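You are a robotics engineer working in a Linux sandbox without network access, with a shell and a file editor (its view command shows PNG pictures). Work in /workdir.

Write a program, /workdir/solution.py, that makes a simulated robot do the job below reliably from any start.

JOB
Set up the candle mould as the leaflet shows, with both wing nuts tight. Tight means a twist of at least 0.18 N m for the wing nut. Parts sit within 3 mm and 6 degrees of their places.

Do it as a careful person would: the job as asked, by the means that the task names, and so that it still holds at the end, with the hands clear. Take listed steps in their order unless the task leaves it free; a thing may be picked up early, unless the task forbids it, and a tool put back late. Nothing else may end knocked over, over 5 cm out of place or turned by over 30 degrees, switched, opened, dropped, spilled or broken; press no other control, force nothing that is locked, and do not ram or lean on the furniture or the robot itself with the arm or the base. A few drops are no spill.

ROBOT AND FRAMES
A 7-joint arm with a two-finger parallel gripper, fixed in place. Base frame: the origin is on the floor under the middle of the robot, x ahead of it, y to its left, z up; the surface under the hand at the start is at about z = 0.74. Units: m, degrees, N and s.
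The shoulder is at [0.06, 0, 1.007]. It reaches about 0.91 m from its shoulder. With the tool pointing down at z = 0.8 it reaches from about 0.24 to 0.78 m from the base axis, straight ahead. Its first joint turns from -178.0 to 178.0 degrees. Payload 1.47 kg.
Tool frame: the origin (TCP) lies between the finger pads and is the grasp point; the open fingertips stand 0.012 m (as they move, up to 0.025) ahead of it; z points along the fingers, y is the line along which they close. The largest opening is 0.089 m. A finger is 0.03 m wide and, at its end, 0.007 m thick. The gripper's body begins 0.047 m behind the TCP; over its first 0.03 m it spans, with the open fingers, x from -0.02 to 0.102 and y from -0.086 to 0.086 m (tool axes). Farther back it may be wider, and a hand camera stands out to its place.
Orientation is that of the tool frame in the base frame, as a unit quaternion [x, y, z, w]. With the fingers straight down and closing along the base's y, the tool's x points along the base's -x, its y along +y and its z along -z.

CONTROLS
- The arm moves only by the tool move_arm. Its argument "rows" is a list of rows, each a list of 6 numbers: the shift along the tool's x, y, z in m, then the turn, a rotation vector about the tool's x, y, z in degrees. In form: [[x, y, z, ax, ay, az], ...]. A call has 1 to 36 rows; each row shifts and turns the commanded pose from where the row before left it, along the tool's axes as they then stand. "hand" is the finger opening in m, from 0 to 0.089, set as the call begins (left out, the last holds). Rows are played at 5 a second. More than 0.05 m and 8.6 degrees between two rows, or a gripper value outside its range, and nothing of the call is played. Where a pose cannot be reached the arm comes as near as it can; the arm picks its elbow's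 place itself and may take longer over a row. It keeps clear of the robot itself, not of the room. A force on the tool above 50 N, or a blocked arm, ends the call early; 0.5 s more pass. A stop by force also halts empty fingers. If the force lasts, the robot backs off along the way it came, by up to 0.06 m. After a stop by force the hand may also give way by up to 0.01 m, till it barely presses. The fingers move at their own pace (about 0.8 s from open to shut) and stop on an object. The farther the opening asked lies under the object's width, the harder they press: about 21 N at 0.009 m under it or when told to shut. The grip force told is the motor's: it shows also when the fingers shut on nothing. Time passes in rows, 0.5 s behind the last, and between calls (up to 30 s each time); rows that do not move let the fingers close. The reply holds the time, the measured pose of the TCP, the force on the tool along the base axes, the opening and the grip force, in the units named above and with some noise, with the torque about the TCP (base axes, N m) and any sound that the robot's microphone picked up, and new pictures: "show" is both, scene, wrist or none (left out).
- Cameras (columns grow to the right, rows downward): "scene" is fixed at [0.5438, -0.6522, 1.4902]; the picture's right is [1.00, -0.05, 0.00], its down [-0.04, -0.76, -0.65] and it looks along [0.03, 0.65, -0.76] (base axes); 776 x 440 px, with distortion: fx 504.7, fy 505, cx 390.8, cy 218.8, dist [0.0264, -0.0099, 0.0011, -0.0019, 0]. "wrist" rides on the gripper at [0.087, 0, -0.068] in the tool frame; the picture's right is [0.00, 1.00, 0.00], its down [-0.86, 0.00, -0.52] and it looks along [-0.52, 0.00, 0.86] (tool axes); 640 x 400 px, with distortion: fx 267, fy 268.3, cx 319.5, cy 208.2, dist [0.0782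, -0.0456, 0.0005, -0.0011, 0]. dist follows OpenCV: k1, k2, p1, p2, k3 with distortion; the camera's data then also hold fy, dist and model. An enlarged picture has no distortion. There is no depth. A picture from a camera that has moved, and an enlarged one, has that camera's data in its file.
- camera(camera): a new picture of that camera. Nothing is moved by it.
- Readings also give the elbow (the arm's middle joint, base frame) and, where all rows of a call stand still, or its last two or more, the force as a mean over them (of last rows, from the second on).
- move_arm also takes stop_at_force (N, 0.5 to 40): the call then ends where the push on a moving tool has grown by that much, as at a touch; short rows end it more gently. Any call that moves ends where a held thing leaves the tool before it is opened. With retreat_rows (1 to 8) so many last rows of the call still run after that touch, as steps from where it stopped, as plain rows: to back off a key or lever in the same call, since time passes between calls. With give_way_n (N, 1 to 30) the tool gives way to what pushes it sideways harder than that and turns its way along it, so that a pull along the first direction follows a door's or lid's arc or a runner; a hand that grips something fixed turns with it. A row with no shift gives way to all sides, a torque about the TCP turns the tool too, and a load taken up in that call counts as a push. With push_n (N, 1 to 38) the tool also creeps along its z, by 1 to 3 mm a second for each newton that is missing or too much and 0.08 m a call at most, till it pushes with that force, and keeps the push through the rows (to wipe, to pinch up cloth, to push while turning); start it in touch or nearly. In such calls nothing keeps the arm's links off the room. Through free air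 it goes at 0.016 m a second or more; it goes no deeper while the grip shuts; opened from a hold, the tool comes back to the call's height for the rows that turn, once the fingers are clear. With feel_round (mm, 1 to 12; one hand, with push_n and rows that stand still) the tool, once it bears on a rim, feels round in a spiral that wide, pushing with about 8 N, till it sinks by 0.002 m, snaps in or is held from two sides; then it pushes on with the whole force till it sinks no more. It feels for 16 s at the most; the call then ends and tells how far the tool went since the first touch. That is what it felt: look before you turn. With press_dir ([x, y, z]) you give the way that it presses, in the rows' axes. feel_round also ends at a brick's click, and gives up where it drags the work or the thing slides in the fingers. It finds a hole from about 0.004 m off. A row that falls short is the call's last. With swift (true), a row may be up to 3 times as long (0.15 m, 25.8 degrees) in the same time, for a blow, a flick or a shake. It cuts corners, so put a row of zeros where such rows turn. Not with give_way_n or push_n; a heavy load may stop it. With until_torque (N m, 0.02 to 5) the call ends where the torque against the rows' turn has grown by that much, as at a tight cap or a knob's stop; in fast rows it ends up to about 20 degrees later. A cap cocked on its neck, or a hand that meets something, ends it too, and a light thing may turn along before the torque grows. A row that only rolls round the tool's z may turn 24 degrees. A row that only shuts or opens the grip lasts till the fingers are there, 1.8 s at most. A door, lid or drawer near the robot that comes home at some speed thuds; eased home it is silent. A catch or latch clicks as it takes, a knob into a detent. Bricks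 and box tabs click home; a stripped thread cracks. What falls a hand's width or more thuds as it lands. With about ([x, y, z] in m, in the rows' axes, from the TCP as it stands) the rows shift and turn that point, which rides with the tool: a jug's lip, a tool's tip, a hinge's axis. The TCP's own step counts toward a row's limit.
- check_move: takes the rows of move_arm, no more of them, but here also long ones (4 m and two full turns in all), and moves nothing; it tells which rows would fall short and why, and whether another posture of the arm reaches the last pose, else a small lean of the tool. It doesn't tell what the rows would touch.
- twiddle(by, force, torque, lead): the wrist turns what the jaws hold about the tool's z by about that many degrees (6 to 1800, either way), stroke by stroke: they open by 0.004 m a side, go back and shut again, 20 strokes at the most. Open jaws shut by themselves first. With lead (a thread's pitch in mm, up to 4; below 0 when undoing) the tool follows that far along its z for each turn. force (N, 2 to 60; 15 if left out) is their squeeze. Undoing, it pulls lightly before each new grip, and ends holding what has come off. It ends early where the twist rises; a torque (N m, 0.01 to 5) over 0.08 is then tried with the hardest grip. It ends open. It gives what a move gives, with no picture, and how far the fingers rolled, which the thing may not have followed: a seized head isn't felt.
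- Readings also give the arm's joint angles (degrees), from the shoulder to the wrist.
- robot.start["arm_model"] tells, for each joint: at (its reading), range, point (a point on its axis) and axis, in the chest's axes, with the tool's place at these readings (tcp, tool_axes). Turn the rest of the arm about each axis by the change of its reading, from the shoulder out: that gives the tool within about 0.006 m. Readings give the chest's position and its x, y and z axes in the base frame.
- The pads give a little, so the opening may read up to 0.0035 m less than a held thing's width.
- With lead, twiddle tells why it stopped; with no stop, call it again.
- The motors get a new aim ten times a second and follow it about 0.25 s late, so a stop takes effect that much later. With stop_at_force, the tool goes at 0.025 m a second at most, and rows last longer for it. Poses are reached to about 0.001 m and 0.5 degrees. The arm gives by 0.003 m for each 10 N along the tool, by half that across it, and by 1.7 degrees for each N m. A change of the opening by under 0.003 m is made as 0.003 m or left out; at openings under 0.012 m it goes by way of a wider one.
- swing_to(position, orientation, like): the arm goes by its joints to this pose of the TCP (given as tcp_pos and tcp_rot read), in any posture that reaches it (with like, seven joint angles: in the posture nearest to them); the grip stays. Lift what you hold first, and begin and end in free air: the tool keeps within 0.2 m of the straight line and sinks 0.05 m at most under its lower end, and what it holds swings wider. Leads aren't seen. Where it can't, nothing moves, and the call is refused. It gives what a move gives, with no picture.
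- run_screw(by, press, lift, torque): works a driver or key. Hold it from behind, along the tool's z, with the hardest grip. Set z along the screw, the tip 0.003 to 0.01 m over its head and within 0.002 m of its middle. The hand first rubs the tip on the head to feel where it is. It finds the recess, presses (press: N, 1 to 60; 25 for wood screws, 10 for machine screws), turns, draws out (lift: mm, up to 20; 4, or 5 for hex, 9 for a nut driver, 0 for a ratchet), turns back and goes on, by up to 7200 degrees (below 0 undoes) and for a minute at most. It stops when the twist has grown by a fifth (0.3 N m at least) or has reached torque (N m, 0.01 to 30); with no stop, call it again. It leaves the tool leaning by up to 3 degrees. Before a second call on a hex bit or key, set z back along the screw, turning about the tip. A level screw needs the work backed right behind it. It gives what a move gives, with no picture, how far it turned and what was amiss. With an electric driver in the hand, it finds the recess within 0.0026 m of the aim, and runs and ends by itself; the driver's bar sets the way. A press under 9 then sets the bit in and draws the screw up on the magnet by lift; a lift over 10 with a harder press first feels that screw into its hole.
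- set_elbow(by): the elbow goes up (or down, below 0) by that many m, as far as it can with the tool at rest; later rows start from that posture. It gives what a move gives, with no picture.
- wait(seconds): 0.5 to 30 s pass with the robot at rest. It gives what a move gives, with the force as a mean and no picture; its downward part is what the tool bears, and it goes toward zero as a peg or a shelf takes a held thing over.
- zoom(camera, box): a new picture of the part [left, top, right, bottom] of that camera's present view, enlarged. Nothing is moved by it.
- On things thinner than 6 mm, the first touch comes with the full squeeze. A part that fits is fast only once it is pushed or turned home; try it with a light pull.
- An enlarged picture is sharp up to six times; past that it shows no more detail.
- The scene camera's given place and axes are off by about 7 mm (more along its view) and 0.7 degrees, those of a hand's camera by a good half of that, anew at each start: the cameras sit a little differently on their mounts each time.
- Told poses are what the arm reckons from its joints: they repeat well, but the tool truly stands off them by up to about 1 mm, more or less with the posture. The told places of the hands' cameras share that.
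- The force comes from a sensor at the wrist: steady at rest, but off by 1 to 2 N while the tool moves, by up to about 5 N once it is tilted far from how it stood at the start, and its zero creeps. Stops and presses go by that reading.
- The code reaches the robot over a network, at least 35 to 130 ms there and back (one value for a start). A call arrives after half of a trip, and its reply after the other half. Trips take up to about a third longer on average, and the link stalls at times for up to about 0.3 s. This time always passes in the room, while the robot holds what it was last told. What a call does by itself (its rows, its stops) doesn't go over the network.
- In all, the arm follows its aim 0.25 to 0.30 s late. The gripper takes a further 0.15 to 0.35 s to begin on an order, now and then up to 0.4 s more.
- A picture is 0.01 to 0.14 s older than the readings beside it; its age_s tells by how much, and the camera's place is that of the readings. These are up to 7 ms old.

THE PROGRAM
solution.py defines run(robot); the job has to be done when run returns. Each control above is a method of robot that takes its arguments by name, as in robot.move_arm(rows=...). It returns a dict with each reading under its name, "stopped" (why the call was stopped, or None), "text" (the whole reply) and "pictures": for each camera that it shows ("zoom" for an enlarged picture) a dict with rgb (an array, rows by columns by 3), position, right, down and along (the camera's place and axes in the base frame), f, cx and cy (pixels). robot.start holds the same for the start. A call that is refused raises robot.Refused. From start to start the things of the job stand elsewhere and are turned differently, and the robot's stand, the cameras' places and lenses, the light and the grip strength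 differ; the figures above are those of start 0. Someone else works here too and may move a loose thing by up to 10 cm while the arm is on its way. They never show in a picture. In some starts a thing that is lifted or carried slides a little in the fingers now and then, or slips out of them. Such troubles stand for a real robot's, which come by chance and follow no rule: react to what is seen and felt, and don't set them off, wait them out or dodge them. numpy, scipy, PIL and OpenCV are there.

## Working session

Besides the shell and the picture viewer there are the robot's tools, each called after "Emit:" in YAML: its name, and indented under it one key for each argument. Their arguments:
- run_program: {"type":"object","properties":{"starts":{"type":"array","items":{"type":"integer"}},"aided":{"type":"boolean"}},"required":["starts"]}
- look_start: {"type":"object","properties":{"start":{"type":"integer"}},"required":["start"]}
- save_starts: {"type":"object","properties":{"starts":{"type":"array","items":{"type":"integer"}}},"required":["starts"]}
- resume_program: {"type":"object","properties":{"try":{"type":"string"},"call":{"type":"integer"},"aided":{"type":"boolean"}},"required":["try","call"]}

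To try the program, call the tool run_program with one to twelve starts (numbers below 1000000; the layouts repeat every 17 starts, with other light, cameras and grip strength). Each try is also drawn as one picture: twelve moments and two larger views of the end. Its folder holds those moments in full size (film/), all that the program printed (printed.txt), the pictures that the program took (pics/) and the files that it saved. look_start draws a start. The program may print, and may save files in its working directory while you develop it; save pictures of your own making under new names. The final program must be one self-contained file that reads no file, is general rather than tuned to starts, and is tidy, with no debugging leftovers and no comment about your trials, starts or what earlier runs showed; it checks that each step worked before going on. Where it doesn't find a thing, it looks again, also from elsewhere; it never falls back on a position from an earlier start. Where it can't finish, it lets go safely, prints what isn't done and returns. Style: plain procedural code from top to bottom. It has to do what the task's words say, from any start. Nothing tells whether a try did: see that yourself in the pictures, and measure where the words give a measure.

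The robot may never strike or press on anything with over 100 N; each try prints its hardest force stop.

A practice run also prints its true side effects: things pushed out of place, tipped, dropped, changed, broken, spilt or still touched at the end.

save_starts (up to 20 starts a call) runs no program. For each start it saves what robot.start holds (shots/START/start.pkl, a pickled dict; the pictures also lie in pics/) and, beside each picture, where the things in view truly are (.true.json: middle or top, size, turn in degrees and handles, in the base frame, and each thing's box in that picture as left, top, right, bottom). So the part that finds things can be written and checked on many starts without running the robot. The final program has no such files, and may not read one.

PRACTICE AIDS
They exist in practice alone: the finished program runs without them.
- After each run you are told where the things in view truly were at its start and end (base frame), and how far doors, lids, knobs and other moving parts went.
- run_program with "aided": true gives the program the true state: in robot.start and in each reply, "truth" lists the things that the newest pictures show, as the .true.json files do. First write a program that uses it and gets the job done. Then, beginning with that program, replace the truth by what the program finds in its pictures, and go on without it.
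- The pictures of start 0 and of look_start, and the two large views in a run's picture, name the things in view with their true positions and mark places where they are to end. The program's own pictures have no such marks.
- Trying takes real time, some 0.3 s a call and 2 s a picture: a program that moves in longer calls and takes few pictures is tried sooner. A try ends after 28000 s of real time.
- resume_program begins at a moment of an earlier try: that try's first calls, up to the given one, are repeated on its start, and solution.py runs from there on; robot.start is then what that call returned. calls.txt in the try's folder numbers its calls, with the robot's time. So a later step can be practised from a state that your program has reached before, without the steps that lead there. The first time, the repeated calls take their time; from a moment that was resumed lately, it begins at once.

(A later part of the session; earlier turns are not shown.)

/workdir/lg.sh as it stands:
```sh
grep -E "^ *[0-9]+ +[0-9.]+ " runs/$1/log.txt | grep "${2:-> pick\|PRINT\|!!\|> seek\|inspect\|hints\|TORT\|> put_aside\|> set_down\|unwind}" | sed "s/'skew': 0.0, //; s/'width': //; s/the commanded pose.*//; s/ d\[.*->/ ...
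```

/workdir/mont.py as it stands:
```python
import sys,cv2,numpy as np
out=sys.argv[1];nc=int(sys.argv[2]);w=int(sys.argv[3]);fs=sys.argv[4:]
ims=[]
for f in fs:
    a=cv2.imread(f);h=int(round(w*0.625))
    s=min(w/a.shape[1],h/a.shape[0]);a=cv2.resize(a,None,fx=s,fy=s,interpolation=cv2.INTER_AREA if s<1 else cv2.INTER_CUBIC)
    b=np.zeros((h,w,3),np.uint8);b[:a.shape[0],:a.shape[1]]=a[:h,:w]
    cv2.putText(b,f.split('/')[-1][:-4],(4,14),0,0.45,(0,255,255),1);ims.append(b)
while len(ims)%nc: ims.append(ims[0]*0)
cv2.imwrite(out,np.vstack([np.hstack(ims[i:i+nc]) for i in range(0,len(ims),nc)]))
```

```bash
cd /workdir && sh lg.sh 027_start142 "" 190 | awk '$1>235' | head -70
```

```text
 236  441.5  > pick second nut {0.04, 'cost': 0.687, 'total': 2.352}final>seat
 246  460.0    !! None ['heard: thud']
 246  461.4    TORTURE second nut 14 18 T[609.4  61.2 923.8] tilt110.5 yaw106.7
 247  463.1  PRINT trying again: the second nut slipped out of the fingers
 247  463.1    > seek second nut
 255  482.4      < hints [pic76 pic77 pic78] second nut arr = [[512.1  48.1 748.4] [648.2  65.8 739.4] [544.2  41.8 739.4]] 
 259  522.0      < inspect second nut [512.1  48.1 748.4] = True pic80 share 0.74 -> T[510.1  57.6 748.2] tilt90.7 yaw11.9 TRUE [513.  48. 748.] [ 487. -186.  748.]
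 259  522.0  > pick first nut {0.04, 'cost': 1.82, 'total': 3.602}final>seat
 268  538.3    !! stopped in row 8: the held thing left the tool; 
 269  540.5  PRINT trying again: row 1 steps farther than a row can; nothing moved
 270  545.5  PRINT trying again: the first nut slipped out of the fingers
 270  545.5    > seek first nut
 276  561.4      < hints [pic82 pic83 pic84] first nut arr = [[657.6 189.5 749.2] [653.8 272.3 749.2] [544.2 339.9 739.4] [576.2 357.9 739.4]] 
 280  601.1      < inspect first nut [657.6 189.5 749.2] = False pic86 share 0.06 d[ 0.6  3.4 -2.8] r[  0.1  -5.6 -10. ] T[627.  199.1 757.6] tilt102.4 yaw90.7 TRUE [513.  48. 748.] [580. -9
 284  616.9      < inspect first nut [653.8 272.3 749.2] = False pic88 share 0.18 d[-0.7 -0.5 -0.7] r[ 1.5 -0.7 -3.2] T[654.7 267.3 731.1] tilt108.7 yaw-89.6 TRUE [513.  48. 748.] [580. -91.
 288  633.8      < inspect first nut [544.2 339.9 739.4] = False pic90 share 0.11 d[ 1.1  1.9 -0.8] r[ 5.2  4.4 -3. ] T[561.4 370.7 733.6] tilt114.7 yaw-59.4 TRUE [513.  48. 748.] [580. -91.
 292  649.2      < inspect first nut [576.2 357.9 739.4] = False pic92 share 0.08 d[-1.  -2.8  0.3] r[-1.2 -3.6  5.6] T[569.1 340.6 770.6] tilt86.4 yaw56.0 TRUE [513.  48. 748.] [580. -91. 7
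 308  680.2      < hints [pic93 pic94 pic95 pic96] first nut arr = [[580.  -92.  739.4] [542.  334.  739.4] [ 912.  -446.   739.4]] 
 314  701.6      < inspect first nut [580.  -92.  739.4] = True pic102 share 0.68 -> T[582.4 -98.7 752.3] tilt117.1 yaw-154.8 TRUE [513.  48. 748.] [580. -91. 747.]
 314  701.6  > pick second nut {0.04, 'cost': 2.38, 'total': 4.247}final>seat
 324  728.5    !! None ['heard: thud']
 324  730.0    TORTURE second nut 18 30 T[559.5  57.  926.5] tilt118.5 yaw36.9
 325  731.6  PRINT trying again: the second nut slipped out of the fingers
 325  731.6    > seek second nut
 331  747.5      < hints [pic104 pic105 pic106] second nut arr = [[555.1  57.6 752.3] [649.8  64.9 739.4] [575.8  30.9 739.4]] 
 335  786.8      < inspect second nut [555.1  57.6 752.3] = True pic108 share 0.70 -> T[555.3  57.4 741.4] tilt0.3 yaw149.0 TRUE [556.  57. 750.] [580. -91. 747.]
 335  786.8  > pick first nut {0.04, 'cost': 5.425, 'total': 9.452}final>seat
 364  844.0  > pick second nut {0.04, 'cost': 6.114, 'total': 6.734}final>seat
 373  867.0    > seek base
 379  884.7      < hints [pic118 pic119 pic120] base arr = [[603.5 199.9 810.5] [615.7 161.8 739.4] [613.7 107.8 739.4] [567.7 303.8 739.4]] 
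 385  903.8      < inspect base [603.5 199.9 810.5] = False pic123 share 0.21 d[ 1.7 -1.9  0. ] r[-0.  -0.   0.3] T[595.3 200.1 739.4] tilt0.0 yaw-97.0 TRUE [605. 200. 810.]
 389  914.0      < inspect base [615.7 161.8 739.4] = False pic125 share 0.20 d[ 0.5  0.2 -0. ] r[ 0.   0.  -0.7] T[606.2 148.9 739.4] tilt0.0 yaw-88.3 TRUE [605. 200. 810.]
 393  924.4      < inspect base [613.7 107.8 739.4] = False pic127 share 0.18 d[ 1.1 -0.2  0. ] r[ 0. -0. -0.] T[607.8  85.6 739.4] tilt0.0 yaw-90.0 TRUE [605. 200. 810.]
 397  935.5      < inspect base [567.7 303.8 739.4] = False pic129 share 0.11 d[ 1.5  1.  -0. ] r[ 0. -0.  0.] T[565.2 312.8 739.4] tilt0.0 yaw109.5 TRUE [605. 200. 810.]
 411  959.7      < hints [pic130 pic131 pic132 pic133] base arr = [[603.6 200.5 810.4] [566.   70.  739.4] [640.   72.  739.4] [ 912.  -446.   739.4]] 
 417  977.3      < inspect base [603.6 200.5 810.4] = False pic139 share 0.21 d[1.6 0.8 0. ] r[ 0.  -0.   0.4] T[595.2 200.3 739.4] tilt0.0 yaw-96.9 TRUE [605. 200. 810.]
 421  988.0      < inspect base [566.   70.  739.4] = False pic141 share 0.10 d[1.5 1.  0. ] r[-0.  -0.   0.5] T[584.5  76.  739.4] tilt0.0 yaw-106.5 TRUE [605. 200. 810.]
 425  998.2      < inspect base [640.   72.  739.4] = False pic143 share 0.11 d[0.8 1.2 0. ] r[0.  0.  0.3] T[624.8  72.2 739.4] tilt0.0 yaw-70.2 TRUE [605. 200. 810.]
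 429 1005.8      < inspect base [ 912.  -446.   739.4] = False pic145 share 0.13 d[-1.8 -2.3  0. ] r[-0.   0.  -1.1] T[ 888.2 -470.3  739.4] tilt0.0 yaw-178.7 TRUE 
 435 1022.9      < hints [pic146 pic147 pic148] base arr = [[603.9 199.5 810.5] [591.7 169.8 739.4] [595.7 281.8 739.4] [621.7 143.8 739.4]] 
 440 1032.4      !! stopped in row 20: the held thing left the tool; 
 440 1037.7  PRINT trying again: the second nut slipped out of the fingers
 440 1037.7    > seek base
 446 1051.9      < hints [pic151 pic152 pic153] base arr = [[603.5 199.9 810.5] [513.7 193.8 739.4] [611.7 105.8 739.4] [615.7 161.8 739.4]] 
 452 1069.4      < inspect base [603.5 199.9 810.5] = False pic156 share 0.21 d[ 0.2 -0.1 -0. ] r[ 0.  -0.   0.1] T[593.7 195.8 739.4] tilt0.0 yaw-82.6 TRUE [605. 200. 810.]
 456 1079.0      < inspect base [513.7 193.8 739.4] = False pic158 share 0.09 d[ 3.8 -3.  -0. ] r[ 0.  -0.   0.2] T[534.5 180.8 739.4] tilt0.0 yaw-84.9 TRUE [605. 200. 810.]
 460 1088.4      < inspect base [611.7 105.8 739.4] = False pic160 share 0.15 d[0.4 0.6 0. ] r[ 0.  -0.   0.4] T[617.1  84.4 739.4] tilt0.0 yaw100.2 TRUE [605. 200. 810.]
 464 1097.9      < inspect base [615.7 161.8 739.4] = False pic162 share 0.15 d[-0.2  2.  -0. ] r[ 0.   0.  -0.3] T[602.5 141.8 739.4] tilt0.0 yaw-73.2 TRUE [605. 200. 810.]
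 478 1119.4      < hints [pic163 pic164 pic165 pic166] base arr = [[603.5 200.1 810.4] [516.  188.  739.4] [566.   70.  739.4] [638.   74.  739.4]] 
 484 1135.4      < inspect base [603.5 200.1 810.4] = False pic172 share 0.20 d[ 0.9 -1.8  0. ] r[ 0.  -0.  -0.2] T[594.4 200.4 739.4] tilt0.0 yaw-97.5 TRUE [605. 200. 810.]
 488 1145.0      < inspect base [516.  188.  739.4] = False pic174 share 0.09 d[3.4 1.5 0. ] r[-0.  -0.   0.4] T[530.4 203.5 739.4] tilt0.0 yaw-84.7 TRUE [605. 200. 810.]
 492 1154.2      < inspect base [566.   70.  739.4] = False pic176 share 0.10 d[1.7 1.2 0. ] r[ 0.   0.  -0.3] T[584.7  76.2 739.4] tilt0.0 yaw-104.8 TRUE [605. 200. 810.]
 497 1164.7      < inspect base [638.   74.  739.4] = False pic178 share 0.11 d[-0.5  1.8 -0. ] r[-0.  -0.   0.5] T[618.5  74.8 739.4] tilt0.0 yaw105.1 TRUE [605. 200. 810.]
 503 1178.6      < hints [pic179 pic180 pic181] base arr = [[604.2 199.4 810.5] [513.7 193.8 739.4] [591.7 169.8 739.4] [595.7 281.8 739.4]] 
 509 1194.9      < inspect base [604.2 199.4 810.5] = False pic184 share 0.19 d[0.3 1.4 0. ] r[-0.  -0.  -0.6] T[618.5 199.7 739.4] tilt0.0 yaw96.7 TRUE [605. 200. 810.]
 514 1205.5      < inspect base [513.7 193.8 739.4] = False pic186 share 0.08 d[ 2.7 -2.2 -0. ] r[ 0.  -0.   0.5] T[527.4 175.5 739.4] tilt0.0 yaw83.2 TRUE [605. 200. 810.]
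 518 1215.0      < inspect base [591.7 169.8 739.4] = False pic188 share 0.16 d[ 0.8 -0.9  0. ] r[-0.   0.   0.3] T[597.5 188.9 739.4] tilt0.0 yaw-84.8 TRUE [605. 200. 810.]
 522 1224.7      < inspect base [595.7 281.8 739.4] = False pic190 share 0.13 d[-0.5  0.3 -0. ] r[0.  0.  0.8] T[597.2 272.1 739.4] tilt0.0 yaw93.2 TRUE [605. 200. 810.]
 522 1224.7  PRINT giving up: the base was not found
 523 1229.2  PRINT not in place: second nut - not tight: first nut, second nut
 523 1229.2  PRINT calls 523 pics 191 cpu 346 time 1229.2 ['second nut'] [0, 0]
```

```bash
cd /workdir && sh lg.sh 027_start141 "" 150 | awk '$1>235' | grep -v "inspect.*False" ; grep -n "^ 26[5-9]\|^ 270\|^ 37[0-3]" runs/027_start142/log.txt | cut -c1-220; python mont.py /tmp/m.png 3 640 $(for i in 74 75 76; do echo runs/027_start141/v/0$i.jpg; done) $(for i in 115 116 117; do echo runs/027_start142/v/$i.jpg; done)
```

```text
 264  511.0  > pick first nut {0.04, 'cost': 0.605, 'total': 2.491}final>seat
 274  535.0    !! None ['heard: thud']
 274  536.4    TORTURE first nut 31 36 T[607.1  86.6 921.6] tilt99.6 yaw-92.4
 275  538.0  PRINT trying again: the first nut slipped out of the fingers
 275  538.0    > seek first nut
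 281  555.1      < hints [pic85 pic86 pic87] first nut arr = [[657.5 -15.4 765.6] [668.6 -35.6 740.2] [496.4 125.2 740. ] [526.4 145.2 740. ]] 
 316  704.7      < hints [pic98 pic99 pic100 pic101] first nut arr = [[740. 608. 740.] [556. 626. 740.] [630. 604. 740.]] 
 340  777.7      < hints [pic112 pic113 pic114] first nut arr = [[496.4 121.2 740. ] [526.4 145.2 740. ] [656.4  83.2 740. ]] 
 354  863.8      !! None ['out of reach, approached as far as the arm can: row 1']
 360  887.2  PRINT giving up: the first nut was not found
 363  901.9  PRINT not in place: first nut, second nut - not tight: first nut, second nut
 363  901.9  PRINT calls 363 pics 124 cpu 334 time 901.9 ['first nut', 'second nut'] [0, 0]
289: 265  534.4    < set_hand 0.0280 = None z767.8 err[-0.   0.1  1.2] F[-0.5, 0.3, 3.4] w0.04 g20.4 J[48, 36, -59, 138, 5, 16, -103]
290: 266  536.4  < pick = True 
291: 266  536.4  > insert first nut T[-119.    0.  131.] tilt0.0 yaw-90.0
292: 267  536.4    elbow {'by': 0.0496624809072057} [28.0, 18.1, -43.7, 136.7, -38.6, 26.0, -72.9] [0.1889, 0.0279, 1.2741]
293: 268  538.3    !! stopped in row 8: the held thing left the tool; the commanded pose is now the measured one ['stopped in row 8: the held thing left the tool; the commanded pose is now the measured one']
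294: 269  540.5  PRINT trying again: row 1 steps farther than a row can; nothing moved
295: 269  540.5  > insert first nut T[-119.    0.  131.] tilt0.0 yaw-90.0
296: 270  545.5  PRINT trying again: the first nut slipped out of the fingers
297: 270  545.5  > recover first nut
298: 270  545.5    > seek first nut
387: 370  857.1    < set_hand 0.0280 = None z767.4 err[ 0.2 -0.3  1.2] F[0.9, -1.0, 1.4] w0.04 g21.0 J[25, 22, -22, 128, 55, 30, 75]
388: 371  859.2  < pick = True 
389: 371  859.2  > insert second nut T[119.   0. 131.] tilt0.0 yaw90.0
390: 372  867.0    < travel T[604.   89.5 937.5] tilt159.6 yaw90.3 = None z937.1 err[ 0.6 -0.2 -0.4] F[0.5, -1.0, -0.9] w0.04 g21.3 J[34, 22, -21, 94, -12, 69, -70]
391: 373  867.0    < measure_load pic117 = True pic117 share 0.85 d[-0.  -0.3 -0.1] r[-0.   0.1 -0.1] T[604.7  81.5 909.9] tilt0.7 yaw-0.1 held [ 2.3 -0.  28.1] vs plan [-1.8 -0.  -2. ] [ 0.5  0.4 -0.1]
392: 373  867.0    refresh base pic117 share 0.37 d[ 0.  -0.4  0.1] r[-0. -0.  0.] T[603.6 201.4 740.7] tilt0.2 yaw-89.9
393: 373  867.0    > seek base
```

View /tmp/m.png

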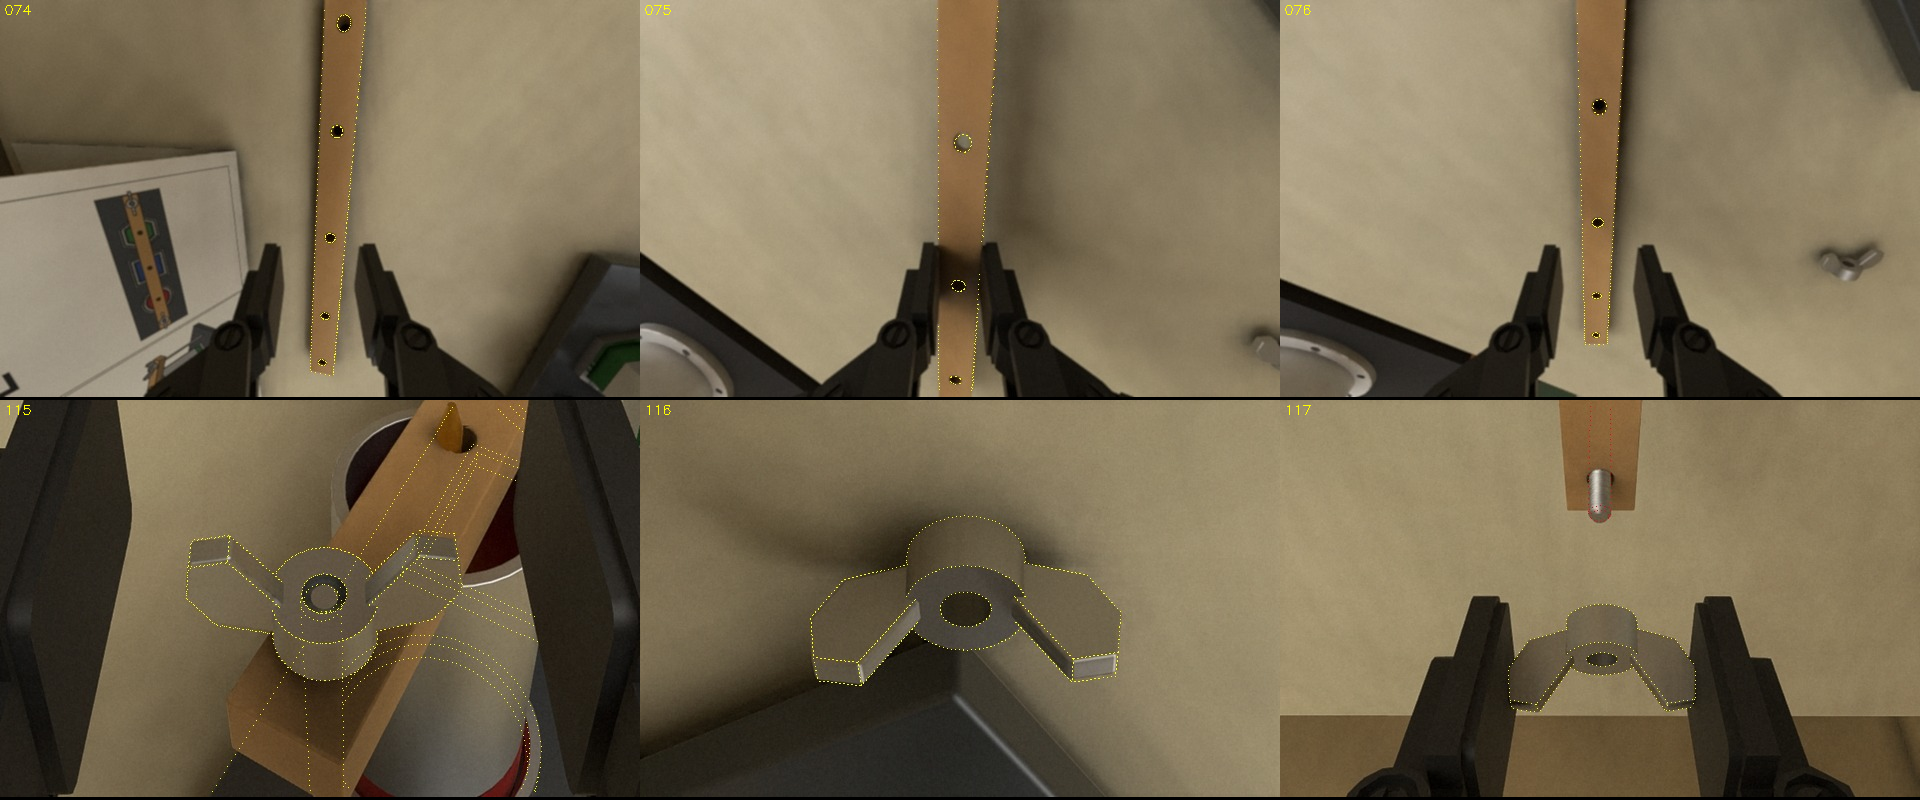

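```bash
cd /workdir && python mont.py /tmp/m.png 3 640 $(for i in 085 086 087 112 113 114; do echo runs/027_start141/v/$i.jpg; done)
```

```text
(no output)
```

View /tmp/m.png

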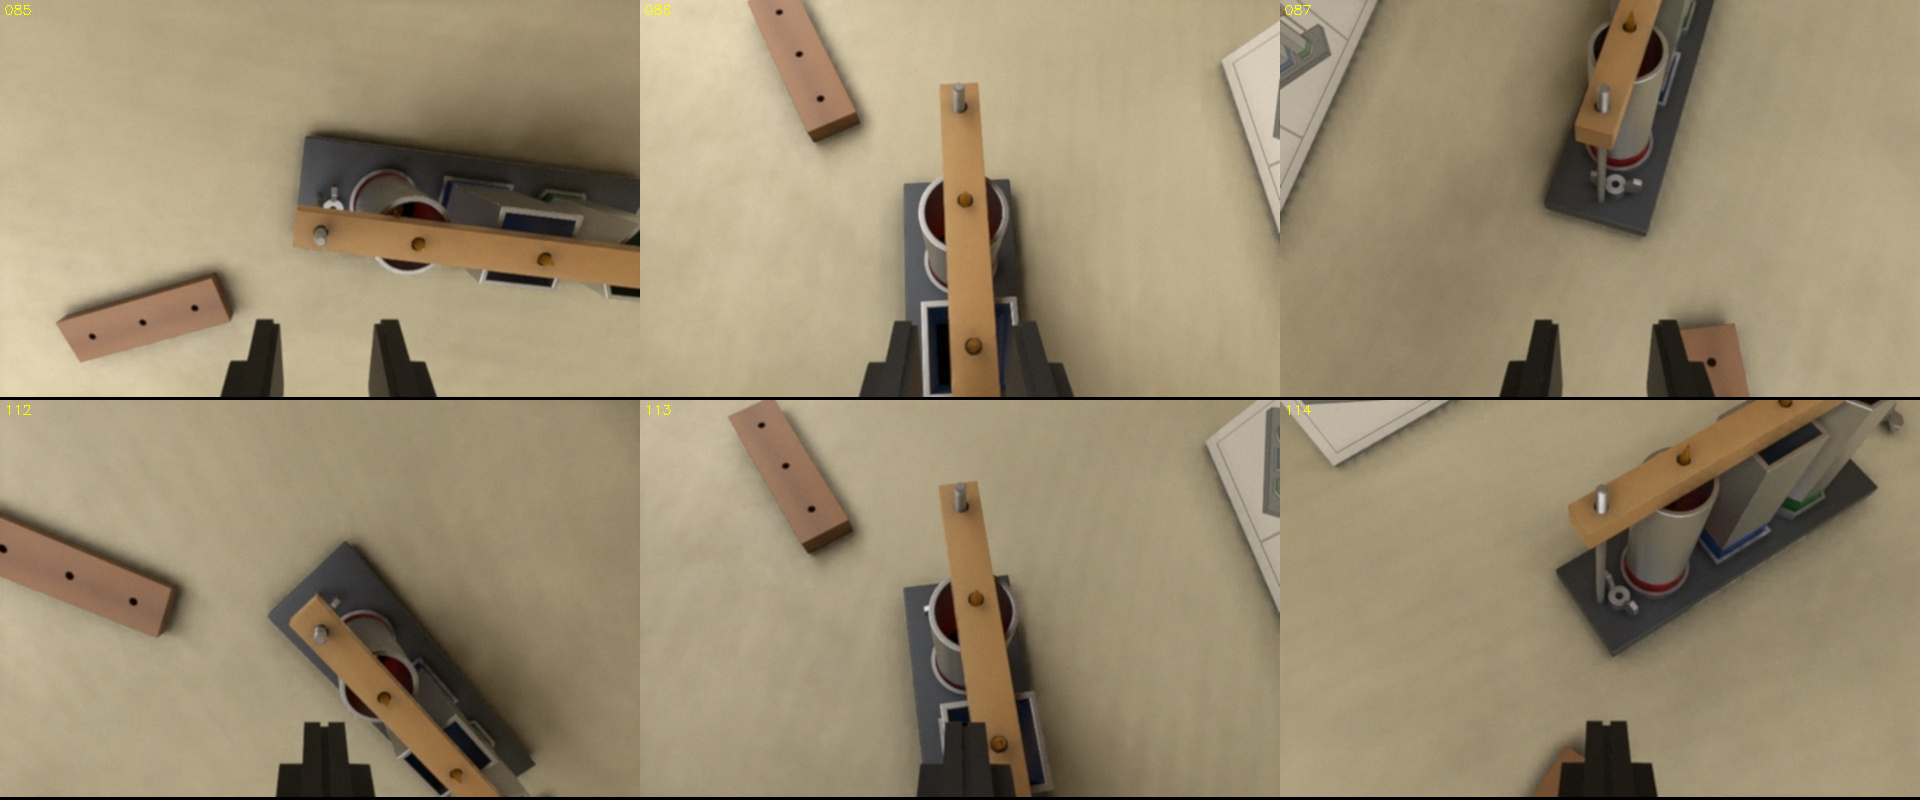

